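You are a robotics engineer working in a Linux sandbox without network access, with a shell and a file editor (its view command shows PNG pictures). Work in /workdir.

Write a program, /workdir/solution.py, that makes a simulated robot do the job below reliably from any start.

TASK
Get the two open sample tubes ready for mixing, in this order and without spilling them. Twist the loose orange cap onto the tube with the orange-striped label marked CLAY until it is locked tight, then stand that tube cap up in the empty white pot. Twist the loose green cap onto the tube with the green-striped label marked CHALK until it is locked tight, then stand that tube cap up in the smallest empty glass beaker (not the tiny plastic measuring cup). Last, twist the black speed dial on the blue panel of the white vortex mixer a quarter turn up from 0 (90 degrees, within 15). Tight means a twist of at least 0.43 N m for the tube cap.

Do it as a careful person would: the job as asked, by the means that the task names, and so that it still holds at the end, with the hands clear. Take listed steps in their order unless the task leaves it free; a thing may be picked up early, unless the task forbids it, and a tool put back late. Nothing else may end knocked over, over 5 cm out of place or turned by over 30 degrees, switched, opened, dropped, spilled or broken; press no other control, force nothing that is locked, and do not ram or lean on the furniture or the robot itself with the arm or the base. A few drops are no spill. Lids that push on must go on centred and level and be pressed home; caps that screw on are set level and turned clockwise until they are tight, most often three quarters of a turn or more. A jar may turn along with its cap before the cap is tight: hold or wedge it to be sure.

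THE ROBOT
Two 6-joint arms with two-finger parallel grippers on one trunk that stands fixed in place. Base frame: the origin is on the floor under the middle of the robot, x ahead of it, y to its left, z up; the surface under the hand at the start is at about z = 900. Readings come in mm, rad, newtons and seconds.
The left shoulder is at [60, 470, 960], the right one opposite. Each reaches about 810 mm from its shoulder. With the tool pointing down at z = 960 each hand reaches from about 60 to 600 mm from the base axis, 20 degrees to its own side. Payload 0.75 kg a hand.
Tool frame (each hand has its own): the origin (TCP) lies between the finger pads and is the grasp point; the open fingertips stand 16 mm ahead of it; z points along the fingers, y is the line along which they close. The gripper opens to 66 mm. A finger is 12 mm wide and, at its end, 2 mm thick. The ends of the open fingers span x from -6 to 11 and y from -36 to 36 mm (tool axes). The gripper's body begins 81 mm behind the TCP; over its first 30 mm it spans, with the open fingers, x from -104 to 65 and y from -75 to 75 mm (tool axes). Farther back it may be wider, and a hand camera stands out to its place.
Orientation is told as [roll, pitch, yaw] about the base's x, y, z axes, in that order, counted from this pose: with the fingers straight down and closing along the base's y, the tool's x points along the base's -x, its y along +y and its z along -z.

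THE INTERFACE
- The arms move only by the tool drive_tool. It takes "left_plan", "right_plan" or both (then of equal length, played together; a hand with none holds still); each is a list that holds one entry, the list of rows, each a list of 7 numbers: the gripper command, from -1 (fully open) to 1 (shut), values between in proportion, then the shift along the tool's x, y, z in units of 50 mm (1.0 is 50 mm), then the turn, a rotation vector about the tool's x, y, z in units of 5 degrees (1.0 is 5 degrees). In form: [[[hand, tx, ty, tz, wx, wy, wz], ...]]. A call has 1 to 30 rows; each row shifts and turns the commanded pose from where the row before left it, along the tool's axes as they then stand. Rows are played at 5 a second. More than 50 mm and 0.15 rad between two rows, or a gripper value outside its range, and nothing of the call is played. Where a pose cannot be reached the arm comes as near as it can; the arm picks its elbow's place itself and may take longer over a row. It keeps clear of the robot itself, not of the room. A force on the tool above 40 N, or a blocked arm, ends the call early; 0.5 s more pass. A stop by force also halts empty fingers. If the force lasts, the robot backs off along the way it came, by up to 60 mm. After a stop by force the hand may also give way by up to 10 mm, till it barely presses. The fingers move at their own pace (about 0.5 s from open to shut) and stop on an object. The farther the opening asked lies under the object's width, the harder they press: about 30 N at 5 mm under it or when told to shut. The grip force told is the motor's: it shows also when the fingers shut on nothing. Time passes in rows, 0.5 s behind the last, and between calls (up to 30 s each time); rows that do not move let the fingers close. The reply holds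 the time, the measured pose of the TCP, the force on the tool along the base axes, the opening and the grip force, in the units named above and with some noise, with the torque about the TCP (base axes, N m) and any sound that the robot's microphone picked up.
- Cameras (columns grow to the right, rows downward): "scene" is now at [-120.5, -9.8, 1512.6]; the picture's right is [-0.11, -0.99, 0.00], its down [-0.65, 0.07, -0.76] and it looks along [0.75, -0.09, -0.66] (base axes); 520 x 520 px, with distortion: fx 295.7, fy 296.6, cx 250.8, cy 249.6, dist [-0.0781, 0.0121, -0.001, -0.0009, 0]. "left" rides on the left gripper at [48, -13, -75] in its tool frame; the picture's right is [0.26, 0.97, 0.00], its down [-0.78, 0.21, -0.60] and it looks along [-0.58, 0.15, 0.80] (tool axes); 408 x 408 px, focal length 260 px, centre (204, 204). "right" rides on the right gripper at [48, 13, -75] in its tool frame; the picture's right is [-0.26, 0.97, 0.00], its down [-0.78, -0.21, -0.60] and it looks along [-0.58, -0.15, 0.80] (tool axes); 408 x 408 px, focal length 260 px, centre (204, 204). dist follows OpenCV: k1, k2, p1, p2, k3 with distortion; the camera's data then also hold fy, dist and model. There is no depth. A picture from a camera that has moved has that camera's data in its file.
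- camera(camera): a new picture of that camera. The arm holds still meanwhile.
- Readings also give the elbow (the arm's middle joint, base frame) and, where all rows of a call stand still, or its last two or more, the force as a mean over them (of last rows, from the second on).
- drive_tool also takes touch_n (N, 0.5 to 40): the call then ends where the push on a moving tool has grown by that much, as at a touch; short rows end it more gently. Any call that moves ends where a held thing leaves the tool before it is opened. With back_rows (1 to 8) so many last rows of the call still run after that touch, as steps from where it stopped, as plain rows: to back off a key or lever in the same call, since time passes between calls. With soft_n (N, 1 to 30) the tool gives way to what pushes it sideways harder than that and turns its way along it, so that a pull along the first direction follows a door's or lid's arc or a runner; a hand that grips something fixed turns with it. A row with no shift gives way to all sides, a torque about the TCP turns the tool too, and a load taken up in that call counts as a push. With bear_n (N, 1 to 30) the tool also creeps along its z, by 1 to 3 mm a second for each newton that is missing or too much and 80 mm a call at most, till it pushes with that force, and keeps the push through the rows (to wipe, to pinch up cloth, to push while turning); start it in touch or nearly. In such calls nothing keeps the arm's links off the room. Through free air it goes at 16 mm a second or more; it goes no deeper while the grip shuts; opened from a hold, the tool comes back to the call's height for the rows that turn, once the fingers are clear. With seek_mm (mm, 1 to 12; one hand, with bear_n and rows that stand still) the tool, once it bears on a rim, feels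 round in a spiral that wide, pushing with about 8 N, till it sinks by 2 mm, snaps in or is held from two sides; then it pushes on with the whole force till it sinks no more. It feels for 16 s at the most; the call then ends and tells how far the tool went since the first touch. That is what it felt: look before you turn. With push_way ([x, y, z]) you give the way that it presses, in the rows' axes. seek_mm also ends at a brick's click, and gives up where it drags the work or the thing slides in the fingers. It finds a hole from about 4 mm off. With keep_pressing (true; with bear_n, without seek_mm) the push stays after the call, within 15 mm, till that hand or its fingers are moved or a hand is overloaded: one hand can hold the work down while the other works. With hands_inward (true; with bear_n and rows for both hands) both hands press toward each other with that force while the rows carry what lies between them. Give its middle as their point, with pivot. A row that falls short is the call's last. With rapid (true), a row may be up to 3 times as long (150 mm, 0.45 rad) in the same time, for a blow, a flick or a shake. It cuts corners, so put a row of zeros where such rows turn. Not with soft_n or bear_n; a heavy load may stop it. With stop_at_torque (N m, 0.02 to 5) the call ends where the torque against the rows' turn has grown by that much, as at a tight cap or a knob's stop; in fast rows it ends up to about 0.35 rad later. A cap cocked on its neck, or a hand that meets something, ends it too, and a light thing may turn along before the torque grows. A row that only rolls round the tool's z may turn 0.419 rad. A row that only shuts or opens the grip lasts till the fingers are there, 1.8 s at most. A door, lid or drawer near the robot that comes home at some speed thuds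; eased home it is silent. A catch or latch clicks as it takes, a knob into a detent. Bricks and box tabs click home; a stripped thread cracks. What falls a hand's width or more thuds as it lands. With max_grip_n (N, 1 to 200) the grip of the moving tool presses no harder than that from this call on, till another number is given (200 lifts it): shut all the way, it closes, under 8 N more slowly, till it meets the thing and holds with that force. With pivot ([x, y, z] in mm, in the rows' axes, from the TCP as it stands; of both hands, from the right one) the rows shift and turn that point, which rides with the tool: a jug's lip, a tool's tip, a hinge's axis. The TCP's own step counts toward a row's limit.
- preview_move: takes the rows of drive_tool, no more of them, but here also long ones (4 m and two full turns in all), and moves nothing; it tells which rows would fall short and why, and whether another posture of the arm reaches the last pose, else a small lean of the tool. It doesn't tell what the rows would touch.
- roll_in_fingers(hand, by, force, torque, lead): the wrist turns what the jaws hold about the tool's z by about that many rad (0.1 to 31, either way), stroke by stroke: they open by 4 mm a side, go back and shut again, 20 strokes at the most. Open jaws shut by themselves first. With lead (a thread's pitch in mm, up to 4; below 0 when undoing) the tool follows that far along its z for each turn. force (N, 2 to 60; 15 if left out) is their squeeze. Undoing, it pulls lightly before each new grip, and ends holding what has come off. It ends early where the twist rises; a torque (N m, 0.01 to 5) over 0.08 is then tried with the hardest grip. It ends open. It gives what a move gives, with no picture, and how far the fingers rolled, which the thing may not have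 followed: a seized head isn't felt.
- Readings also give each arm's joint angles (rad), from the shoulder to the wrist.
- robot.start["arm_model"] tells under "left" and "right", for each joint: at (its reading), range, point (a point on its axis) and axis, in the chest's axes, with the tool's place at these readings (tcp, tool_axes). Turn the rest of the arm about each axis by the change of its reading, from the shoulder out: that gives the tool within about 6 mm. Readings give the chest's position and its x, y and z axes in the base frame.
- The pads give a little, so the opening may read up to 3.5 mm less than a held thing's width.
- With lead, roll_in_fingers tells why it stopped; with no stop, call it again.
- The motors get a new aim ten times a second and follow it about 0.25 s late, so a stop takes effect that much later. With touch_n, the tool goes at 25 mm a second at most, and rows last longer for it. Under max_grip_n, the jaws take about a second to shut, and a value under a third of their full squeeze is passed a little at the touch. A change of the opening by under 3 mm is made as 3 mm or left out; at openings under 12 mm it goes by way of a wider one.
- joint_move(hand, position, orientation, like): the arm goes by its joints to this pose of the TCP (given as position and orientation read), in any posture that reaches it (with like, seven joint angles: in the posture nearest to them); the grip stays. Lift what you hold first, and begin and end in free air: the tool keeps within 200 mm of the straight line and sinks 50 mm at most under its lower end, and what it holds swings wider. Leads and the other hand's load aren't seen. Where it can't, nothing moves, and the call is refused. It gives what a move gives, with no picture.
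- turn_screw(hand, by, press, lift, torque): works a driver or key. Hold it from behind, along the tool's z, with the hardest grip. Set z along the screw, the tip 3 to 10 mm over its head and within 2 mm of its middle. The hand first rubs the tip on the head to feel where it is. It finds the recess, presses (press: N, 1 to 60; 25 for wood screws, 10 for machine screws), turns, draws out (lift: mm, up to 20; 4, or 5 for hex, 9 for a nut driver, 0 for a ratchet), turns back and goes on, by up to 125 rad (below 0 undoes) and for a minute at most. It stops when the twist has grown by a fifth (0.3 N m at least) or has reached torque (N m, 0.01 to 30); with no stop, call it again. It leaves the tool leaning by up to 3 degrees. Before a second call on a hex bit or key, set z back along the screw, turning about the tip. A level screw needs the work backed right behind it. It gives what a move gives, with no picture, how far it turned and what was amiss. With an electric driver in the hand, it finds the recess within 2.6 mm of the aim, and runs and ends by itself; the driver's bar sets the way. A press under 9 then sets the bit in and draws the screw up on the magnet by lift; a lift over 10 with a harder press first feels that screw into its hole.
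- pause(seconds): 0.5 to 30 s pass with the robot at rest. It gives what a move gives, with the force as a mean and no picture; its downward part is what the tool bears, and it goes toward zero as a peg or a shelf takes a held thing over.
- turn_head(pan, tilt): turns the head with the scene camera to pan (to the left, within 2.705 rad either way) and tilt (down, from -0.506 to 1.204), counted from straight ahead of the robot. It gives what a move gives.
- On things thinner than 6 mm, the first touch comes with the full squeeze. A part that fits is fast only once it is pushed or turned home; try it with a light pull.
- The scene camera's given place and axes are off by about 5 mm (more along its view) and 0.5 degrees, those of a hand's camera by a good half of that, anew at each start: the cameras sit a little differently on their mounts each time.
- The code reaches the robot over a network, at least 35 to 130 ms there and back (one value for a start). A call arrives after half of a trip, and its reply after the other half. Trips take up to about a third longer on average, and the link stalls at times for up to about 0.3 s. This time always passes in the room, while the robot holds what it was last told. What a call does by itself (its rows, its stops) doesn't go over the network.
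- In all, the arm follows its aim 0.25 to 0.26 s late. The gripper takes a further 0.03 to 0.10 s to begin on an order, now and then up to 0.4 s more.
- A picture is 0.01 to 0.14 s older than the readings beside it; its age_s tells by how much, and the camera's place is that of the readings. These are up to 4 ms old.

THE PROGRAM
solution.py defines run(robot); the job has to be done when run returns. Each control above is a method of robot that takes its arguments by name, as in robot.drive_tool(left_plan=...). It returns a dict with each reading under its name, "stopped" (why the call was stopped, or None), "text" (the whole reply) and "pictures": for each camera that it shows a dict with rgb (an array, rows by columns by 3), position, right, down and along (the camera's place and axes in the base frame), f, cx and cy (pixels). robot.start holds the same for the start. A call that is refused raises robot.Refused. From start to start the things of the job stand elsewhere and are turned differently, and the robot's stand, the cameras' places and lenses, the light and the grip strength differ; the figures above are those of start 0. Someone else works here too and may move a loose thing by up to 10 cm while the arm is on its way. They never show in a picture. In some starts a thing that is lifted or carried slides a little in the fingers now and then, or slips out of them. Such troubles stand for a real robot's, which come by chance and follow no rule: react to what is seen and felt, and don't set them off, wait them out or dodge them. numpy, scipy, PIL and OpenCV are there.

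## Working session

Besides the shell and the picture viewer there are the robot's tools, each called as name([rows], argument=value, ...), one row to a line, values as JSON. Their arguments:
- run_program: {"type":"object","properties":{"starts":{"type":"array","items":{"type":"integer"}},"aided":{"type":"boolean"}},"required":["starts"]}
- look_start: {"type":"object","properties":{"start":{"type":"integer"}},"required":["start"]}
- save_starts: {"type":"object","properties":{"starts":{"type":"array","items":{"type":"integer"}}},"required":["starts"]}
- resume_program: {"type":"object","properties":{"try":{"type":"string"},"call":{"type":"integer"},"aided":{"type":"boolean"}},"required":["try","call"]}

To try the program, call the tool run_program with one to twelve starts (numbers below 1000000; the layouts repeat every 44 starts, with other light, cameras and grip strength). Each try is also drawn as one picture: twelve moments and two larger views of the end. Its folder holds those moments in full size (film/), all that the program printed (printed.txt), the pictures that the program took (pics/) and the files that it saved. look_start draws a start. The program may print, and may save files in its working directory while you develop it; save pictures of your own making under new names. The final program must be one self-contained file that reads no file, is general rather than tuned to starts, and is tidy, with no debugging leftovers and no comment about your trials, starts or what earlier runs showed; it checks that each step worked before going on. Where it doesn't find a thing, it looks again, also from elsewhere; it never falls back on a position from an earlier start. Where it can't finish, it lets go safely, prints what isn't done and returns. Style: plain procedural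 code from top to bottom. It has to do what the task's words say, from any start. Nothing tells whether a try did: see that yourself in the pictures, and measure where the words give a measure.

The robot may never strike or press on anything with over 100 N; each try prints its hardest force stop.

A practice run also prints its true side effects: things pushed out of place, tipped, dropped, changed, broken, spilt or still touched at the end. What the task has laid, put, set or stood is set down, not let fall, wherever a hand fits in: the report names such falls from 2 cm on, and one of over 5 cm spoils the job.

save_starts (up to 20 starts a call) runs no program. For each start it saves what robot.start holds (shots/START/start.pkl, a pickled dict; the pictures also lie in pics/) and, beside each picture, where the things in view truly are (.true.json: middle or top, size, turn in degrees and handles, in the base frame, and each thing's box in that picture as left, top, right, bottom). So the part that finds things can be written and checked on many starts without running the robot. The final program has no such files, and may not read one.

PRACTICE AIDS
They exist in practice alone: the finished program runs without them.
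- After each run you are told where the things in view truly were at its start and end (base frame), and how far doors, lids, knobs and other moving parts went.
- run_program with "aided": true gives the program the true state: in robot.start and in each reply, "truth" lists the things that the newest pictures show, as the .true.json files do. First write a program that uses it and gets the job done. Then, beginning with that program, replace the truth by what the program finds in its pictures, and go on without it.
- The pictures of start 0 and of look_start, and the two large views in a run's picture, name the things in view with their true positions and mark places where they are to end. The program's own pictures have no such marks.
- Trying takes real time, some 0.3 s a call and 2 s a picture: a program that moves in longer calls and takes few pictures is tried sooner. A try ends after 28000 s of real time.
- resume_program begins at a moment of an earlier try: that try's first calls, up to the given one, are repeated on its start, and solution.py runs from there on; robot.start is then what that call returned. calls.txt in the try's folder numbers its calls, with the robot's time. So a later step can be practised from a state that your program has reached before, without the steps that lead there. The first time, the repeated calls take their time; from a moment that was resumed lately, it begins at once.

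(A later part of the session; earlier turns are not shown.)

run_program(starts=[8877,8921,8892,8895,8897,8899,8901,8902,8904,8905,8906,8907])

```text
start 8877: the program ran to its end; ended at 666 s after 388 calls; force stops 0; side effects: none; picture: runs/046_start8877/film.png
truly, at the start (base frame, mm): sample tube middle [422.0, -234.0, 955.0], turned 41.0 degrees; rod pot middle [520.0, -37.0, 945.0], turned -82.0 degrees; sample tube middle [381.0, 120.0, 955.0], turned -101.0 degrees; small beaker middle [673.0, 68.0, 936.0], turned -12.0 degrees; vortex speed dial middle [593.0, 158.0, 953.0], turned to 0.0 degrees (shut 0.0, open 180.0); tube cap middle [350.0, 70.0, 906.0], turned -90.0 degrees; tube cap middle [350.0, -90.0, 906.0], turned -90.0 degrees; measuring cup middle [542.0, -295.0, 919.0], turned -90.0 degrees; tube cap middle [341.0, -490.0, 993.0], turned -110.0 degrees; glass beaker middle [408.0, -437.0, 945.0], turned -115.0 degrees; stir dial middle [559.0, 370.0, 951.0], turned to 0.0 degrees (shut 0.0, open 180.0); vortex cup middle [673.0, 180.0, 994.0], slid to -0.0 (shut 0.0, open 4.0); sample tube middle [341.0, -490.0, 948.0], turned -110.0 degrees
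truly, at the end (base frame, mm): sample tube middle [521.0, -38.0, 959.0], turned 31.0 degrees; rod pot middle [520.0, -37.0, 945.0], turned -82.0 degrees; sample tube middle [680.0, 67.0, 959.0], turned 80.0 degrees; small beaker middle [673.0, 68.0, 936.0], turned -12.0 degrees; vortex speed dial middle [592.0, 159.0, 953.0], turned to 89.2 degrees (shut 0.0, open 180.0); tube cap middle [341.0, -490.0, 993.0], turned -110.0 degrees; sample tube middle [341.0, -490.0, 948.0], turned -110.0 degrees; glass beaker middle [408.0, -437.0, 945.0], turned -115.0 degrees; rubber stopper middle [403.0, -454.0, 922.0], turned -90.0 degrees; rate key middle [514.0, -507.0, 945.0], slid to -0.0 (shut 0.0, open 2.0); stir dial middle [559.0, 370.0, 951.0], turned to 0.0 degrees (shut 0.0, open 180.0); steel nut middle [369.0, -590.0, 902.0], turned -75.0 degrees; volume key middle [514.0, -531.0, 945.0], slid to -0.0 (shut 0.0, open 2.0); heat dial middle [559.0, 470.0, 951.0], turned to 0.0 degrees (shut 0.0, open 180.0); stop key middle [514.0, -555.0, 945.0], slid to -0.0 (shut 0.0, open 2.0); run key middle [514.0, -579.0, 945.0], slid to -0.0 (shut 0.0, open 2.0)
truly, parts that move: vortex speed dial turns from 0 (shut) to 180 (open) degrees: 0 at the start, 0 to 89.4 on the way, 89.2 at the end; stir dial turns from 0 (shut) to 180 (open) degrees: 0 at the start, 0 to 0 on the way, 0 at the end; vortex cup slides from 0 (shut) to 4 (open) mm: -0 at the start, -0 to -0 on the way, -0 at the end; heat dial turns from 0 (shut) to 180 (open) degrees: 0 at the start, 0 to 0 on the way, 0 at the end; rate key slides from 0 (shut) to 2 (open) mm: -0 at the start, -0 to -0 on the way, -0 at the end; volume key slides from 0 (shut) to 2 (open) mm: -0 at the start, -0 to -0 on the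 way, -0 at the end; stop key slides from 0 (shut) to 2 (open) mm: -0 at the start, -0 to -0 on the way, -0 at the end; run key slides from 0 (shut) to 2 (open) mm: -0 at the start, -0 to -0 on the way, -0 at the end
screw_on the green cap doesn't get tight
Done.

start 8921: the program ran to its end; ended at 507 s after 292 calls; force stops 0; side effects: none; picture: runs/046_start8921/film.png
truly, at the start (base frame, mm): sample tube middle [422.0, -234.0, 955.0], turned 41.0 degrees; rod pot middle [520.0, -37.0, 945.0], turned -82.0 degrees; sample tube middle [381.0, 120.0, 955.0], turned -101.0 degrees; small beaker middle [673.0, 68.0, 936.0], turned -12.0 degrees; vortex speed dial middle [593.0, 158.0, 953.0], turned to 0.0 degrees (shut 0.0, open 180.0); tube cap middle [341.0, -490.0, 993.0], turned -110.0 degrees; sample tube middle [341.0, -490.0, 948.0], turned -110.0 degrees; glass beaker middle [408.0, -437.0, 945.0], turned -115.0 degrees; rubber stopper middle [403.0, -453.0, 922.0], turned -90.0 degrees; tube cap middle [350.0, 70.0, 906.0], turned -90.0 degrees; steel nut middle [369.0, -590.0, 902.0], turned -75.0 degrees; rate key middle [514.0, -507.0, 945.0], slid to -0.0 (shut 0.0, open 2.0); volume key middle [514.0, -531.0, 945.0], slid to -0.0 (shut 0.0, open 2.0); stop key middle [514.0, -555.0, 945.0], slid to -0.0 (shut 0.0, open 2.0); run key middle [514.0, -579.0, 945.0], slid to -0.0 (shut 0.0, open 2.0); syringe tip cap middle [390.0, -672.0, 908.0], turned -90.0 degrees
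truly, at the end (base frame, mm): sample tube middle [519.0, -38.0, 959.0], turned 48.0 degrees; rod pot middle [520.0, -37.0, 945.0], turned -82.0 degrees; sample tube middle [674.0, 70.0, 959.0], turned -129.0 degrees; small beaker middle [673.0, 68.0, 936.0], turned -12.0 degrees; vortex speed dial middle [593.0, 158.0, 953.0], turned to 87.5 degrees (shut 0.0, open 180.0); tube cap middle [341.0, -490.0, 993.0], turned -110.0 degrees; sample tube middle [341.0, -490.0, 948.0], turned -110.0 degrees; glass beaker middle [408.0, -437.0, 945.0], turned -115.0 degrees; rubber stopper middle [403.0, -453.0, 922.0], turned -90.0 degrees; steel nut middle [369.0, -590.0, 902.0], turned -75.0 degrees; rate key middle [514.0, -507.0, 945.0], slid to -0.0 (shut 0.0, open 2.0); stir dial middle [559.0, 370.0, 951.0], turned to 0.0 degrees (shut 0.0, open 180.0); volume key middle [514.0, -531.0, 945.0], slid to -0.0 (shut 0.0, open 2.0); heat dial middle [559.0, 470.0, 951.0], turned to 0.0 degrees (shut 0.0, open 180.0); stop key middle [514.0, -555.0, 945.0], slid to -0.0 (shut 0.0, open 2.0); run key middle [514.0, -579.0, 945.0], slid to -0.0 (shut 0.0, open 2.0)
truly, parts that move: vortex speed dial turns from 0 (shut) to 180 (open) degrees: 0 at the start, 0 to 87.5 on the way, 87.5 at the end; rate key slides from 0 (shut) to 2 (open) mm: -0 at the start, -0 to -0 on the way, -0 at the end; volume key slides from 0 (shut) to 2 (open) mm: -0 at the start, -0 to -0 on the way, -0 at the end; stop key slides from 0 (shut) to 2 (open) mm: -0 at the start, -0 to -0 on the way, -0 at the end; run key slides from 0 (shut) to 2 (open) mm: -0 at the start, -0 to -0 on the way, -0 at the end; stir dial turns from 0 (shut) to 180 (open) degrees: 0 at the start, 0 to 0 on the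 way, 0 at the end; heat dial turns from 0 (shut) to 180 (open) degrees: 0 at the start, 0 to 0 on the way, 0 at the end; vortex cup slides from 0 (shut) to 4 (open) mm: -0 at the start, -0 to -0 on the way, -0 at the end
Done.

start 8892: the program ran to its end; ended at 462 s after 240 calls; force stops 0; side effects: none; picture: runs/046_start8892/film.png
truly, at the start (base frame, mm): sample tube middle [453.0, -184.0, 955.0], turned 152.0 degrees; rod pot middle [652.0, -65.0, 945.0], turned 144.0 degrees; sample tube middle [453.0, 151.0, 955.0], turned 121.0 degrees; small beaker middle [649.0, 59.0, 936.0], turned 10.0 degrees; vortex speed dial middle [643.0, 208.0, 953.0], turned to 0.0 degrees (shut 0.0, open 180.0); tube cap middle [391.0, -440.0, 993.0], turned -110.0 degrees; sample tube middle [391.0, -440.0, 948.0], turned -110.0 degrees; glass beaker middle [458.0, -387.0, 945.0], turned -115.0 degrees; steel nut middle [419.0, -540.0, 902.0], turned -75.0 degrees; tube cap middle [400.0, 120.0, 906.0], turned -90.0 degrees; syringe tip cap middle [440.0, -622.0, 908.0], turned -90.0 degrees; volume key middle [564.0, -481.0, 945.0], slid to -0.0 (shut 0.0, open 2.0); rate key middle [564.0, -457.0, 945.0], slid to -0.0 (shut 0.0, open 2.0); stop key middle [564.0, -505.0, 945.0], slid to -0.0 (shut 0.0, open 2.0); tube cap middle [400.0, -40.0, 906.0], turned -90.0 degrees; run key middle [564.0, -529.0, 945.0], slid to -0.0 (shut 0.0, open 2.0)
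truly, at the end (base frame, mm): sample tube middle [653.0, -64.0, 959.0], turned 143.0 degrees; rod pot middle [652.0, -65.0, 945.0], turned 144.0 degrees; sample tube middle [648.0, 58.0, 959.0], turned 113.0 degrees; small beaker middle [649.0, 59.0, 936.0], turned 10.0 degrees; vortex speed dial middle [644.0, 207.0, 953.0], turned to 90.5 degrees (shut 0.0, open 180.0); tube cap middle [391.0, -440.0, 993.0], turned -110.0 degrees; sample tube middle [391.0, -440.0, 948.0], turned -110.0 degrees; glass beaker middle [458.0, -387.0, 945.0], turned -115.0 degrees; steel nut middle [419.0, -540.0, 902.0], turned -75.0 degrees; rate key middle [564.0, -457.0, 945.0], slid to -0.0 (shut 0.0, open 2.0); volume key middle [564.0, -481.0, 945.0], slid to -0.0 (shut 0.0, open 2.0); stop key middle [564.0, -505.0, 945.0], slid to -0.0 (shut 0.0, open 2.0); syringe tip cap middle [440.0, -622.0, 908.0], turned -90.0 degrees; run key middle [564.0, -529.0, 945.0], slid to -0.0 (shut 0.0, open 2.0); stir dial middle [609.0, 420.0, 951.0], turned to 0.0 degrees (shut 0.0, open 180.0); heat dial middle [609.0, 520.0, 951.0], turned to 0.0 degrees (shut 0.0, open 180.0)
truly, parts that move: vortex speed dial turns from 0 (shut) to 180 (open) degrees: 0 at the start, 0 to 90.5 on the way, 90.5 at the end; volume key slides from 0 (shut) to 2 (open) mm: -0 at the start, -0 to -0 on the way, -0 at the end; rate key slides from 0 (shut) to 2 (open) mm: -0 at the start, -0 to -0 on the way, -0 at the end; stop key slides from 0 (shut) to 2 (open) mm: -0 at the start, -0 to -0 on the way, -0 at the end; run key slides from 0 (shut) to 2 (open) mm: -0 at the start, -0 to -0 on the way, -0 at the end; stir dial turns from 0 (shut) to 180 (open) degrees: 0 at the start, 0 to 0 on the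 way, 0 at the end; heat dial turns from 0 (shut) to 180 (open) degrees: 0 at the start, 0 to 0 on the way, 0 at the end; vortex cup slides from 0 (shut) to 4 (open) mm: -0 at the start, -0 to -0 on the way, -0 at the end
Done.

start 8895: the program ran to its end; ended at 474 s after 268 calls; force stops 0; side effects: none; picture: runs/046_start8895/film.png
truly, at the start (base frame, mm): sample tube middle [453.0, -147.0, 955.0], turned 44.0 degrees; rod pot middle [560.0, 2.0, 945.0], turned 19.0 degrees; sample tube middle [454.0, 275.0, 955.0], turned -149.0 degrees; small beaker middle [650.0, 48.0, 936.0], turned -137.0 degrees; vortex speed dial middle [593.0, 258.0, 953.0], turned to 0.0 degrees (shut 0.0, open 180.0); tube cap middle [341.0, -390.0, 993.0], turned -110.0 degrees; sample tube middle [341.0, -390.0, 948.0], turned -110.0 degrees; steel nut middle [369.0, -490.0, 902.0], turned -75.0 degrees; glass beaker middle [408.0, -337.0, 945.0], turned -115.0 degrees; syringe tip cap middle [390.0, -572.0, 908.0], turned -90.0 degrees; tube cap middle [350.0, 170.0, 906.0], turned -90.0 degrees; run key middle [514.0, -479.0, 945.0], slid to -0.0 (shut 0.0, open 2.0); stop key middle [514.0, -455.0, 945.0], slid to -0.0 (shut 0.0, open 2.0); volume key middle [514.0, -431.0, 945.0], slid to -0.0 (shut 0.0, open 2.0); rate key middle [514.0, -407.0, 945.0], slid to -0.0 (shut 0.0, open 2.0); tube cap middle [350.0, 10.0, 906.0], turned -90.0 degrees
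truly, at the end (base frame, mm): sample tube middle [559.0, 3.0, 959.0], turned 33.0 degrees; rod pot middle [560.0, 2.0, 945.0], turned 19.0 degrees; sample tube middle [648.0, 47.0, 959.0], turned -150.0 degrees; small beaker middle [650.0, 48.0, 936.0], turned -137.0 degrees; vortex speed dial middle [593.0, 258.0, 953.0], turned to 88.8 degrees (shut 0.0, open 180.0); tube cap middle [341.0, -390.0, 993.0], turned -110.0 degrees; sample tube middle [341.0, -390.0, 948.0], turned -110.0 degrees; glass beaker middle [408.0, -337.0, 945.0], turned -115.0 degrees; rubber stopper middle [403.0, -353.0, 922.0], turned -90.0 degrees; steel nut middle [369.0, -490.0, 902.0], turned -75.0 degrees; rate key middle [514.0, -407.0, 945.0], slid to -0.0 (shut 0.0, open 2.0); volume key middle [514.0, -431.0, 945.0], slid to -0.0 (shut 0.0, open 2.0); stop key middle [514.0, -455.0, 945.0], slid to -0.0 (shut 0.0, open 2.0); run key middle [514.0, -479.0, 945.0], slid to -0.0 (shut 0.0, open 2.0); syringe tip cap middle [390.0, -572.0, 908.0], turned -90.0 degrees; stir dial middle [559.0, 470.0, 951.0], turned to 0.0 degrees (shut 0.0, open 180.0)
truly, parts that move: vortex speed dial turns from 0 (shut) to 180 (open) degrees: 0 at the start, 0 to 88.8 on the way, 88.8 at the end; run key slides from 0 (shut) to 2 (open) mm: -0 at the start, -0 to -0 on the way, -0 at the end; stop key slides from 0 (shut) to 2 (open) mm: -0 at the start, -0 to -0 on the way, -0 at the end; volume key slides from 0 (shut) to 2 (open) mm: -0 at the start, -0 to -0 on the way, -0 at the end; rate key slides from 0 (shut) to 2 (open) mm: -0 at the start, -0 to -0 on the way, -0 at the end; stir dial turns from 0 (shut) to 180 (open) degrees: 0 at the start, 0 to 0 on the way, 0 at the end; vortex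 cup slides from 0 (shut) to 4 (open) mm: -0 at the start, -0 to -0 on the way, -0 at the end; heat dial turns from 0 (shut) to 180 (open) degrees: 0 at the start, 0 to 0 on the way, 0 at the end
Done.

start 8897: the program ran to its end; ended at 576 s after 327 calls; force stops 0; side effects: none; picture: runs/046_start8897/film.png
truly, at the start (base frame, mm): sample tube middle [417.0, -249.0, 955.0], turned -158.0 degrees; rod pot middle [554.0, -111.0, 945.0], turned -83.0 degrees; sample tube middle [355.0, 197.0, 955.0], turned 175.0 degrees; small beaker middle [623.0, -10.0, 936.0], turned 118.0 degrees; vortex speed dial middle [593.0, 158.0, 953.0], turned to 0.0 degrees (shut 0.0, open 180.0); tube cap middle [341.0, -490.0, 993.0], turned -110.0 degrees; sample tube middle [341.0, -490.0, 948.0], turned -110.0 degrees; glass beaker middle [408.0, -437.0, 945.0], turned -115.0 degrees; rubber stopper middle [403.0, -453.0, 922.0], turned -90.0 degrees; steel nut middle [369.0, -590.0, 902.0], turned -75.0 degrees; tube cap middle [350.0, 70.0, 906.0], turned -90.0 degrees; rate key middle [514.0, -507.0, 945.0], slid to -0.0 (shut 0.0, open 2.0); volume key middle [514.0, -531.0, 945.0], slid to -0.0 (shut 0.0, open 2.0); stop key middle [514.0, -555.0, 945.0], slid to -0.0 (shut 0.0, open 2.0); run key middle [514.0, -579.0, 945.0], slid to -0.0 (shut 0.0, open 2.0); syringe tip cap middle [390.0, -672.0, 908.0], turned -90.0 degrees
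truly, at the end (base frame, mm): sample tube middle [551.0, -111.0, 959.0], turned 176.0 degrees; rod pot middle [554.0, -111.0, 945.0], turned -83.0 degrees; sample tube middle [623.0, -11.0, 959.0], turned 80.0 degrees; small beaker middle [623.0, -10.0, 936.0], turned 118.0 degrees; vortex speed dial middle [592.0, 159.0, 953.0], turned to 87.3 degrees (shut 0.0, open 180.0); tube cap middle [341.0, -490.0, 993.0], turned -110.0 degrees; sample tube middle [341.0, -490.0, 948.0], turned -110.0 degrees; glass beaker middle [408.0, -437.0, 945.0], turned -115.0 degrees; rubber stopper middle [403.0, -453.0, 922.0], turned -90.0 degrees; rate key middle [514.0, -507.0, 945.0], slid to -0.0 (shut 0.0, open 2.0); steel nut middle [369.0, -590.0, 902.0], turned -75.0 degrees; volume key middle [514.0, -531.0, 945.0], slid to -0.0 (shut 0.0, open 2.0); stir dial middle [559.0, 370.0, 951.0], turned to 0.0 degrees (shut 0.0, open 180.0); stop key middle [514.0, -555.0, 945.0], slid to -0.0 (shut 0.0, open 2.0); heat dial middle [559.0, 470.0, 951.0], turned to 0.0 degrees (shut 0.0, open 180.0); run key middle [514.0, -579.0, 945.0], slid to -0.0 (shut 0.0, open 2.0)
truly, parts that move: vortex speed dial turns from 0 (shut) to 180 (open) degrees: 0 at the start, 0 to 87.3 on the way, 87.3 at the end; rate key slides from 0 (shut) to 2 (open) mm: -0 at the start, -0 to -0 on the way, -0 at the end; volume key slides from 0 (shut) to 2 (open) mm: -0 at the start, -0 to -0 on the way, -0 at the end; stop key slides from 0 (shut) to 2 (open) mm: -0 at the start, -0 to -0 on the way, -0 at the end; run key slides from 0 (shut) to 2 (open) mm: -0 at the start, -0 to -0 on the way, -0 at the end; stir dial turns from 0 (shut) to 180 (open) degrees: 0 at the start, 0 to 0 on the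 way, 0 at the end; heat dial turns from 0 (shut) to 180 (open) degrees: 0 at the start, 0 to 0 on the way, 0 at the end; vortex cup slides from 0 (shut) to 4 (open) mm: -0 at the start, -0 to -0 on the way, -0 at the end
stand_in the CHALK tube isn't where it was
Done.

start 8899: the program ran to its end; ended at 566 s after 300 calls; force stops 0; side effects: none; picture: runs/046_start8899/film.png
truly, at the start (base frame, mm): sample tube middle [410.0, -19.0, 955.0], turned 1.0 degrees; rod pot middle [527.0, -189.0, 945.0], turned 126.0 degrees; sample tube middle [462.0, 118.0, 955.0], turned 15.0 degrees; small beaker middle [662.0, -92.0, 936.0], turned -43.0 degrees; vortex speed dial middle [593.0, 158.0, 953.0], turned to 0.0 degrees (shut 0.0, open 180.0); tube cap middle [350.0, 70.0, 906.0], turned -90.0 degrees; tube cap middle [350.0, -90.0, 906.0], turned -90.0 degrees; measuring cup middle [542.0, -295.0, 919.0], turned -90.0 degrees; tube cap middle [341.0, -490.0, 993.0], turned -110.0 degrees; glass beaker middle [408.0, -437.0, 945.0], turned -115.0 degrees; vortex cup middle [673.0, 180.0, 994.0], slid to -0.0 (shut 0.0, open 4.0); sample tube middle [341.0, -490.0, 948.0], turned -110.0 degrees
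truly, at the end (base frame, mm): sample tube middle [526.0, -189.0, 959.0], turned -42.0 degrees; rod pot middle [527.0, -189.0, 945.0], turned 126.0 degrees; sample tube middle [664.0, -92.0, 959.0], turned -59.0 degrees; small beaker middle [662.0, -92.0, 936.0], turned -43.0 degrees; vortex speed dial middle [593.0, 157.0, 953.0], turned to 87.3 degrees (shut 0.0, open 180.0); tube cap middle [341.0, -490.0, 993.0], turned -110.0 degrees; sample tube middle [341.0, -490.0, 948.0], turned -110.0 degrees; glass beaker middle [408.0, -437.0, 945.0], turned -115.0 degrees; rubber stopper middle [403.0, -454.0, 922.0], turned -90.0 degrees; steel nut middle [369.0, -590.0, 902.0], turned -75.0 degrees; rate key middle [514.0, -507.0, 945.0], slid to -0.0 (shut 0.0, open 2.0); volume key middle [514.0, -531.0, 945.0], slid to -0.0 (shut 0.0, open 2.0); stir dial middle [559.0, 370.0, 951.0], turned to 0.0 degrees (shut 0.0, open 180.0); stop key middle [514.0, -555.0, 945.0], slid to -0.0 (shut 0.0, open 2.0); tube cap middle [526.0, -189.0, 1011.0], turned -177.0 degrees; heat dial middle [559.0, 470.0, 951.0], turned to 0.0 degrees (shut 0.0, open 180.0)
truly, parts that move: vortex speed dial turns from 0 (shut) to 180 (open) degrees: 0 at the start, 0 to 87.3 on the way, 87.3 at the end; vortex cup slides from 0 (shut) to 4 (open) mm: -0 at the start, -0 to -0 on the way, -0 at the end; stir dial turns from 0 (shut) to 180 (open) degrees: 0 at the start, 0 to 0 on the way, 0 at the end; heat dial turns from 0 (shut) to 180 (open) degrees: 0 at the start, 0 to 0 on the way, 0 at the end; rate key slides from 0 (shut) to 2 (open) mm: -0 at the start, -0 to -0 on the way, -0 at the end; volume key slides from 0 (shut) to 2 (open) mm: -0 at the start, -0 to -0 on the way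, -0 at the end; stop key slides from 0 (shut) to 2 (open) mm: -0 at the start, -0 to -0 on the way, -0 at the end; run key slides from 0 (shut) to 2 (open) mm: -0 at the start, -0 to -0 on the way, -0 at the end
Done.

start 8901: the program ran to its end; ended at 529 s after 293 calls; force stops 0; side effects: none; picture: runs/046_start8901/film.png
truly, at the start (base frame, mm): sample tube middle [430.0, -158.0, 955.0], turned 168.0 degrees; rod pot middle [654.0, -76.0, 945.0], turned -165.0 degrees; sample tube middle [420.0, 232.0, 955.0], turned -149.0 degrees; small beaker middle [533.0, 130.0, 936.0], turned 162.0 degrees; vortex speed dial middle [593.0, 208.0, 953.0], turned to 0.0 degrees (shut 0.0, open 180.0); tube cap middle [341.0, -440.0, 993.0], turned -110.0 degrees; sample tube middle [341.0, -440.0, 948.0], turned -110.0 degrees; glass beaker middle [408.0, -387.0, 945.0], turned -115.0 degrees; rubber stopper middle [403.0, -403.0, 922.0], turned -90.0 degrees; steel nut middle [369.0, -540.0, 902.0], turned -75.0 degrees; tube cap middle [350.0, 120.0, 906.0], turned -90.0 degrees; volume key middle [514.0, -481.0, 945.0], slid to -0.0 (shut 0.0, open 2.0); rate key middle [514.0, -457.0, 945.0], slid to -0.0 (shut 0.0, open 2.0); stop key middle [514.0, -505.0, 945.0], slid to -0.0 (shut 0.0, open 2.0); run key middle [514.0, -529.0, 945.0], slid to -0.0 (shut 0.0, open 2.0); syringe tip cap middle [390.0, -622.0, 908.0], turned -90.0 degrees
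truly, at the end (base frame, mm): sample tube middle [654.0, -76.0, 959.0], turned 147.0 degrees; rod pot middle [653.0, -76.0, 945.0], turned -163.0 degrees; sample tube middle [533.0, 129.0, 959.0], turned -163.0 degrees; small beaker middle [533.0, 130.0, 936.0], turned 162.0 degrees; vortex speed dial middle [594.0, 207.0, 953.0], turned to 90.7 degrees (shut 0.0, open 180.0); tube cap middle [341.0, -440.0, 993.0], turned -110.0 degrees; sample tube middle [341.0, -440.0, 948.0], turned -110.0 degrees; glass beaker middle [408.0, -387.0, 945.0], turned -115.0 degrees; rubber stopper middle [403.0, -403.0, 922.0], turned -90.0 degrees; steel nut middle [369.0, -540.0, 902.0], turned -75.0 degrees; rate key middle [514.0, -457.0, 945.0], slid to -0.0 (shut 0.0, open 2.0); volume key middle [514.0, -481.0, 945.0], slid to -0.0 (shut 0.0, open 2.0); stir dial middle [559.0, 420.0, 951.0], turned to 0.0 degrees (shut 0.0, open 180.0); syringe tip cap middle [390.0, -622.0, 908.0], turned -90.0 degrees; heat dial middle [559.0, 520.0, 951.0], turned to 0.0 degrees (shut 0.0, open 180.0); tube cap middle [533.0, 129.0, 1011.0], turned 179.0 degrees
truly, parts that move: vortex speed dial turns from 0 (shut) to 180 (open) degrees: 0 at the start, 0 to 90.7 on the way, 90.7 at the end; volume key slides from 0 (shut) to 2 (open) mm: -0 at the start, -0 to -0 on the way, -0 at the end; rate key slides from 0 (shut) to 2 (open) mm: -0 at the start, -0 to -0 on the way, -0 at the end; stop key slides from 0 (shut) to 2 (open) mm: -0 at the start, -0 to -0 on the way, -0 at the end; run key slides from 0 (shut) to 2 (open) mm: -0 at the start, -0 to -0 on the way, -0 at the end; stir dial turns from 0 (shut) to 180 (open) degrees: 0 at the start, 0 to 0 on the way, 0 at the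 end; vortex cup slides from 0 (shut) to 4 (open) mm: -0 at the start, -0 to -0 on the way, -0 at the end; heat dial turns from 0 (shut) to 180 (open) degrees: 0 at the start, 0 to 0 on the way, 0 at the end
Done.

start 8902: the program ran to its end; ended at 545 s after 302 calls; force stops 0; side effects: none; picture: runs/046_start8902/film.png
truly, at the start (base frame, mm): sample tube middle [498.0, -236.0, 955.0], turned 138.0 degrees; rod pot middle [575.0, -201.0, 945.0], turned 154.0 degrees; sample tube middle [454.0, -127.0, 955.0], turned 56.0 degrees; small beaker middle [673.0, -68.0, 936.0], turned 137.0 degrees; vortex speed dial middle [593.0, 58.0, 953.0], turned to 0.0 degrees (shut 0.0, open 180.0); tube cap middle [350.0, -190.0, 906.0], turned -90.0 degrees; tube cap middle [350.0, -30.0, 906.0], turned -90.0 degrees; heat dial middle [559.0, 370.0, 951.0], turned to 0.0 degrees (shut 0.0, open 180.0); beaker with blue crystals middle [580.0, 485.0, 947.0], turned -90.0 degrees; large beaker middle [595.0, 590.0, 956.0], turned -90.0 degrees; stir dial middle [559.0, 270.0, 951.0], turned to 0.0 degrees (shut 0.0, open 180.0); measuring cup middle [542.0, -395.0, 919.0], turned -90.0 degrees; glass beaker middle [408.0, -537.0, 945.0], turned -115.0 degrees; tube cap middle [341.0, -590.0, 993.0], turned -110.0 degrees; sample tube middle [341.0, -590.0, 948.0], turned -110.0 degrees
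truly, at the end (base frame, mm): sample tube middle [575.0, -204.0, 959.0], turned 114.0 degrees; rod pot middle [575.0, -201.0, 945.0], turned 154.0 degrees; sample tube middle [673.0, -66.0, 959.0], turned 26.0 degrees; small beaker middle [673.0, -68.0, 936.0], turned 137.0 degrees; vortex speed dial middle [593.0, 58.0, 953.0], turned to 88.4 degrees (shut 0.0, open 180.0); tube cap middle [341.0, -590.0, 993.0], turned -110.0 degrees; sample tube middle [341.0, -590.0, 948.0], turned -110.0 degrees; glass beaker middle [408.0, -537.0, 945.0], turned -115.0 degrees; rubber stopper middle [403.0, -553.0, 922.0], turned -90.0 degrees; heat dial middle [559.0, 370.0, 951.0], turned to 0.0 degrees (shut 0.0, open 180.0); measuring cup middle [542.0, -395.0, 919.0], turned -90.0 degrees; stir dial middle [559.0, 270.0, 951.0], turned to 0.0 degrees (shut 0.0, open 180.0); rate key middle [514.0, -607.0, 945.0], slid to -0.0 (shut 0.0, open 2.0); tube cap middle [575.0, -204.0, 1011.0], turned 109.0 degrees; beaker with blue crystals middle [580.0, 485.0, 947.0], turned -90.0 degrees; volume key middle [514.0, -631.0, 945.0], slid to -0.0 (shut 0.0, open 2.0)
truly, parts that move: vortex speed dial turns from 0 (shut) to 180 (open) degrees: 0 at the start, 0 to 88.4 on the way, 88.4 at the end; heat dial turns from 0 (shut) to 180 (open) degrees: 0 at the start, 0 to 0 on the way, 0 at the end; stir dial turns from 0 (shut) to 180 (open) degrees: 0 at the start, 0 to 0 on the way, 0 at the end; rate key slides from 0 (shut) to 2 (open) mm: -0 at the start, -0 to -0 on the way, -0 at the end; volume key slides from 0 (shut) to 2 (open) mm: -0 at the start, -0 to -0 on the way, -0 at the end; stop key slides from 0 (shut) to 2 (open) mm: -0 at the start, -0 to -0 on the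 way, -0 at the end; vortex cup slides from 0 (shut) to 4 (open) mm: -0 at the start, -0 to -0 on the way, -0 at the end; run key slides from 0 (shut) to 2 (open) mm: -0 at the start, -0 to -0 on the way, -0 at the end
Done.

start 8904: the program ran to its end; ended at 524 s after 303 calls; force stops 0; side effects: none; picture: runs/046_start8904/film.png
truly, at the start (base frame, mm): sample tube middle [418.0, -272.0, 955.0], turned 82.0 degrees; rod pot middle [667.0, -136.0, 945.0], turned 117.0 degrees; sample tube middle [373.0, 170.0, 955.0], turned -46.0 degrees; small beaker middle [599.0, -9.0, 936.0], turned -115.0 degrees; vortex speed dial middle [593.0, 108.0, 953.0], turned to 0.0 degrees (shut 0.0, open 180.0); tube cap middle [350.0, -140.0, 906.0], turned -90.0 degrees; tube cap middle [350.0, 20.0, 906.0], turned -90.0 degrees; heat dial middle [559.0, 420.0, 951.0], turned to 0.0 degrees (shut 0.0, open 180.0); beaker with blue crystals middle [580.0, 535.0, 947.0], turned -90.0 degrees; stir dial middle [559.0, 320.0, 951.0], turned to 0.0 degrees (shut 0.0, open 180.0); measuring cup middle [542.0, -345.0, 919.0], turned -90.0 degrees; glass beaker middle [408.0, -487.0, 945.0], turned -115.0 degrees; tube cap middle [341.0, -540.0, 993.0], turned -110.0 degrees; large beaker middle [595.0, 640.0, 956.0], turned -90.0 degrees; sample tube middle [341.0, -540.0, 948.0], turned -110.0 degrees; hotplate stirrer middle [653.0, 370.0, 945.0], turned -90.0 degrees
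truly, at the end (base frame, mm): sample tube middle [666.0, -133.0, 959.0], turned 83.0 degrees; rod pot middle [667.0, -136.0, 945.0], turned 117.0 degrees; sample tube middle [599.0, -9.0, 959.0], turned -113.0 degrees; small beaker middle [599.0, -9.0, 936.0], turned -115.0 degrees; vortex speed dial middle [594.0, 107.0, 953.0], turned to 89.5 degrees (shut 0.0, open 180.0); tube cap middle [341.0, -540.0, 993.0], turned -110.0 degrees; sample tube middle [341.0, -540.0, 948.0], turned -110.0 degrees; glass beaker middle [408.0, -487.0, 945.0], turned -115.0 degrees; rubber stopper middle [403.0, -503.0, 922.0], turned -90.0 degrees; rate key middle [514.0, -557.0, 945.0], slid to -0.0 (shut 0.0, open 2.0); heat dial middle [559.0, 420.0, 951.0], turned to 0.0 degrees (shut 0.0, open 180.0); steel nut middle [369.0, -640.0, 902.0], turned -75.0 degrees; measuring cup middle [542.0, -345.0, 919.0], turned -90.0 degrees; volume key middle [514.0, -581.0, 945.0], slid to -0.0 (shut 0.0, open 2.0); stir dial middle [559.0, 320.0, 951.0], turned to 0.0 degrees (shut 0.0, open 180.0); stop key middle [514.0, -605.0, 945.0], slid to -0.0 (shut 0.0, open 2.0)
truly, parts that move: vortex speed dial turns from 0 (shut) to 180 (open) degrees: 0 at the start, 0 to 89.5 on the way, 89.5 at the end; heat dial turns from 0 (shut) to 180 (open) degrees: 0 at the start, 0 to 0 on the way, 0 at the end; stir dial turns from 0 (shut) to 180 (open) degrees: 0 at the start, 0 to 0 on the way, 0 at the end; rate key slides from 0 (shut) to 2 (open) mm: -0 at the start, -0 to -0 on the way, -0 at the end; volume key slides from 0 (shut) to 2 (open) mm: -0 at the start, -0 to -0 on the way, -0 at the end; stop key slides from 0 (shut) to 2 (open) mm: -0 at the start, -0 to -0 on the way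, -0 at the end; run key slides from 0 (shut) to 2 (open) mm: -0 at the start, -0 to -0 on the way, -0 at the end; vortex cup slides from 0 (shut) to 4 (open) mm: -0 at the start, -0 to -0 on the way, -0 at the end
Done.

start 8905: the program ran to its end; ended at 506 s after 277 calls; force stops 0; side effects: none; picture: runs/046_start8905/film.png
truly, at the start (base frame, mm): sample tube middle [378.0, -227.0, 955.0], turned 53.0 degrees; rod pot middle [663.0, -110.0, 945.0], turned 89.0 degrees; sample tube middle [495.0, 98.0, 955.0], turned 176.0 degrees; small beaker middle [517.0, -104.0, 936.0], turned 98.0 degrees; vortex speed dial middle [593.0, 158.0, 953.0], turned to 0.0 degrees (shut 0.0, open 180.0); tube cap middle [350.0, -90.0, 906.0], turned -90.0 degrees; heat dial middle [559.0, 470.0, 951.0], turned to 0.0 degrees (shut 0.0, open 180.0); tube cap middle [350.0, 70.0, 906.0], turned -90.0 degrees; stir dial middle [559.0, 370.0, 951.0], turned to 0.0 degrees (shut 0.0, open 180.0); beaker with blue crystals middle [580.0, 585.0, 947.0], turned -90.0 degrees; tube cap middle [341.0, -490.0, 993.0], turned -110.0 degrees; measuring cup middle [542.0, -295.0, 919.0], turned -90.0 degrees; glass beaker middle [408.0, -437.0, 945.0], turned -115.0 degrees; large beaker middle [595.0, 690.0, 956.0], turned -90.0 degrees; hotplate stirrer middle [653.0, 420.0, 945.0], turned -90.0 degrees; sample tube middle [341.0, -490.0, 948.0], turned -110.0 degrees
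truly, at the end (base frame, mm): sample tube middle [664.0, -114.0, 959.0], turned 49.0 degrees; rod pot middle [663.0, -110.0, 945.0], turned 89.0 degrees; sample tube middle [518.0, -101.0, 959.0], turned 125.0 degrees; small beaker middle [517.0, -104.0, 936.0], turned 98.0 degrees; vortex speed dial middle [593.0, 158.0, 953.0], turned to 87.2 degrees (shut 0.0, open 180.0); tube cap middle [341.0, -490.0, 993.0], turned -110.0 degrees; sample tube middle [341.0, -490.0, 948.0], turned -110.0 degrees; glass beaker middle [408.0, -437.0, 945.0], turned -115.0 degrees; rubber stopper middle [403.0, -453.0, 922.0], turned -90.0 degrees; steel nut middle [369.0, -590.0, 902.0], turned -75.0 degrees; volume key middle [514.0, -531.0, 945.0], slid to -0.0 (shut 0.0, open 2.0); stir dial middle [559.0, 370.0, 951.0], turned to 0.0 degrees (shut 0.0, open 180.0); stop key middle [514.0, -555.0, 945.0], slid to -0.0 (shut 0.0, open 2.0); heat dial middle [559.0, 470.0, 951.0], turned to 0.0 degrees (shut 0.0, open 180.0); run key middle [514.0, -579.0, 945.0], slid to -0.0 (shut 0.0, open 2.0); measuring cup middle [542.0, -295.0, 919.0], turned -90.0 degrees
truly, parts that move: vortex speed dial turns from 0 (shut) to 180 (open) degrees: 0 at the start, 0 to 87.2 on the way, 87.2 at the end; heat dial turns from 0 (shut) to 180 (open) degrees: 0 at the start, 0 to 0 on the way, 0 at the end; stir dial turns from 0 (shut) to 180 (open) degrees: 0 at the start, 0 to 0 on the way, 0 at the end; rate key slides from 0 (shut) to 2 (open) mm: -0 at the start, -0 to -0 on the way, -0 at the end; volume key slides from 0 (shut) to 2 (open) mm: -0 at the start, -0 to -0 on the way, -0 at the end; stop key slides from 0 (shut) to 2 (open) mm: -0 at the start, -0 to -0 on the way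, -0 at the end; run key slides from 0 (shut) to 2 (open) mm: -0 at the start, -0 to -0 on the way, -0 at the end; vortex cup slides from 0 (shut) to 4 (open) mm: -0 at the start, -0 to -0 on the way, -0 at the end
Done.

start 8906: the program ran to its end; ended at 520 s after 296 calls; force stops 0; side effects: none; picture: runs/046_start8906/film.png
truly, at the start (base frame, mm): sample tube middle [490.0, -264.0, 955.0], turned 16.0 degrees; rod pot middle [583.0, -284.0, 945.0], turned -163.0 degrees; sample tube middle [411.0, 125.0, 955.0], turned 40.0 degrees; small beaker middle [667.0, -145.0, 936.0], turned -144.0 degrees; vortex speed dial middle [593.0, 58.0, 953.0], turned to 0.0 degrees (shut 0.0, open 180.0); tube cap middle [350.0, -190.0, 906.0], turned -90.0 degrees; tube cap middle [350.0, -30.0, 906.0], turned -90.0 degrees; heat dial middle [559.0, 370.0, 951.0], turned to 0.0 degrees (shut 0.0, open 180.0); beaker with blue crystals middle [580.0, 485.0, 947.0], turned -90.0 degrees; large beaker middle [595.0, 590.0, 956.0], turned -90.0 degrees; stir dial middle [559.0, 270.0, 951.0], turned to 0.0 degrees (shut 0.0, open 180.0); measuring cup middle [542.0, -395.0, 919.0], turned -90.0 degrees; glass beaker middle [408.0, -537.0, 945.0], turned -115.0 degrees; tube cap middle [341.0, -590.0, 993.0], turned -110.0 degrees
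truly, at the end (base frame, mm): sample tube middle [581.0, -283.0, 959.0], turned -18.0 degrees; rod pot middle [583.0, -284.0, 945.0], turned -163.0 degrees; sample tube middle [667.0, -142.0, 959.0], turned -11.0 degrees; small beaker middle [667.0, -145.0, 936.0], turned -144.0 degrees; vortex speed dial middle [594.0, 57.0, 953.0], turned to 88.0 degrees (shut 0.0, open 180.0); tube cap middle [341.0, -590.0, 993.0], turned -110.0 degrees; sample tube middle [341.0, -590.0, 948.0], turned -110.0 degrees; glass beaker middle [408.0, -537.0, 945.0], turned -115.0 degrees; rubber stopper middle [403.0, -554.0, 922.0], turned -90.0 degrees; heat dial middle [559.0, 370.0, 951.0], turned to 0.0 degrees (shut 0.0, open 180.0); tube cap middle [581.0, -283.0, 1011.0], turned 104.0 degrees; measuring cup middle [542.0, -395.0, 919.0], turned -90.0 degrees; stir dial middle [559.0, 270.0, 951.0], turned to 0.0 degrees (shut 0.0, open 180.0); rate key middle [514.0, -607.0, 945.0], slid to -0.0 (shut 0.0, open 2.0); beaker with blue crystals middle [580.0, 485.0, 947.0], turned -90.0 degrees; volume key middle [514.0, -631.0, 945.0], slid to -0.0 (shut 0.0, open 2.0)
truly, parts that move: vortex speed dial turns from 0 (shut) to 180 (open) degrees: 0 at the start, 0 to 88.2 on the way, 88 at the end; heat dial turns from 0 (shut) to 180 (open) degrees: 0 at the start, 0 to 0 on the way, 0 at the end; stir dial turns from 0 (shut) to 180 (open) degrees: 0 at the start, 0 to 0 on the way, 0 at the end; rate key slides from 0 (shut) to 2 (open) mm: -0 at the start, -0 to -0 on the way, -0 at the end; volume key slides from 0 (shut) to 2 (open) mm: -0 at the start, -0 to -0 on the way, -0 at the end; stop key slides from 0 (shut) to 2 (open) mm: -0 at the start, -0 to -0 on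 the way, -0 at the end; vortex cup slides from 0 (shut) to 4 (open) mm: -0 at the start, -0 to -0 on the way, -0 at the end; run key slides from 0 (shut) to 2 (open) mm: -0 at the start, -0 to -0 on the way, -0 at the end
Done.

start 8907: the program ran to its end; ended at 540 s after 293 calls; force stops 0; side effects: none; picture: runs/046_start8907/film.png
truly, at the start (base frame, mm): sample tube middle [414.0, -123.0, 955.0], turned 42.0 degrees; rod pot middle [526.0, -146.0, 945.0], turned 101.0 degrees; sample tube middle [468.0, 217.0, 955.0], turned 67.0 degrees; small beaker middle [645.0, -52.0, 936.0], turned 76.0 degrees; vortex speed dial middle [593.0, 158.0, 953.0], turned to 0.0 degrees (shut 0.0, open 180.0); tube cap middle [341.0, -490.0, 993.0], turned -110.0 degrees; sample tube middle [341.0, -490.0, 948.0], turned -110.0 degrees; glass beaker middle [408.0, -437.0, 945.0], turned -115.0 degrees; rubber stopper middle [403.0, -453.0, 922.0], turned -90.0 degrees; steel nut middle [369.0, -590.0, 902.0], turned -75.0 degrees; tube cap middle [350.0, 70.0, 906.0], turned -90.0 degrees; rate key middle [514.0, -507.0, 945.0], slid to -0.0 (shut 0.0, open 2.0); volume key middle [514.0, -531.0, 945.0], slid to -0.0 (shut 0.0, open 2.0); stop key middle [514.0, -555.0, 945.0], slid to -0.0 (shut 0.0, open 2.0); run key middle [514.0, -579.0, 945.0], slid to -0.0 (shut 0.0, open 2.0); syringe tip cap middle [390.0, -672.0, 908.0], turned -90.0 degrees
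truly, at the end (base frame, mm): sample tube middle [528.0, -148.0, 959.0], turned 23.0 degrees; rod pot middle [526.0, -146.0, 945.0], turned 100.0 degrees; sample tube middle [649.0, -49.0, 959.0], turned 14.0 degrees; small beaker middle [645.0, -52.0, 936.0], turned 75.0 degrees; vortex speed dial middle [593.0, 158.0, 953.0], turned to 88.5 degrees (shut 0.0, open 180.0); tube cap middle [341.0, -490.0, 993.0], turned -110.0 degrees; sample tube middle [341.0, -490.0, 948.0], turned -110.0 degrees; glass beaker middle [408.0, -437.0, 945.0], turned -115.0 degrees; rubber stopper middle [403.0, -453.0, 922.0], turned -90.0 degrees; rate key middle [514.0, -507.0, 945.0], slid to -0.0 (shut 0.0, open 2.0); steel nut middle [369.0, -590.0, 902.0], turned -75.0 degrees; volume key middle [514.0, -531.0, 945.0], slid to -0.0 (shut 0.0, open 2.0); stir dial middle [559.0, 370.0, 951.0], turned to 0.0 degrees (shut 0.0, open 180.0); heat dial middle [559.0, 470.0, 951.0], turned to 0.0 degrees (shut 0.0, open 180.0); stop key middle [514.0, -555.0, 945.0], slid to -0.0 (shut 0.0, open 2.0); run key middle [514.0, -579.0, 945.0], slid to -0.0 (shut 0.0, open 2.0)
truly, parts that move: vortex speed dial turns from 0 (shut) to 180 (open) degrees: 0 at the start, 0 to 88.5 on the way, 88.5 at the end; rate key slides from 0 (shut) to 2 (open) mm: -0 at the start, -0 to -0 on the way, -0 at the end; volume key slides from 0 (shut) to 2 (open) mm: -0 at the start, -0 to -0 on the way, -0 at the end; stop key slides from 0 (shut) to 2 (open) mm: -0 at the start, -0 to -0 on the way, -0 at the end; run key slides from 0 (shut) to 2 (open) mm: -0 at the start, -0 to -0 on the way, -0 at the end; stir dial turns from 0 (shut) to 180 (open) degrees: 0 at the start, 0 to 0 on the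 way, 0 at the end; heat dial turns from 0 (shut) to 180 (open) degrees: 0 at the start, 0 to 0 on the way, 0 at the end; vortex cup slides from 0 (shut) to 4 (open) mm: -0 at the start, -0 to -0 on the way, -0 at the end
Done.
```

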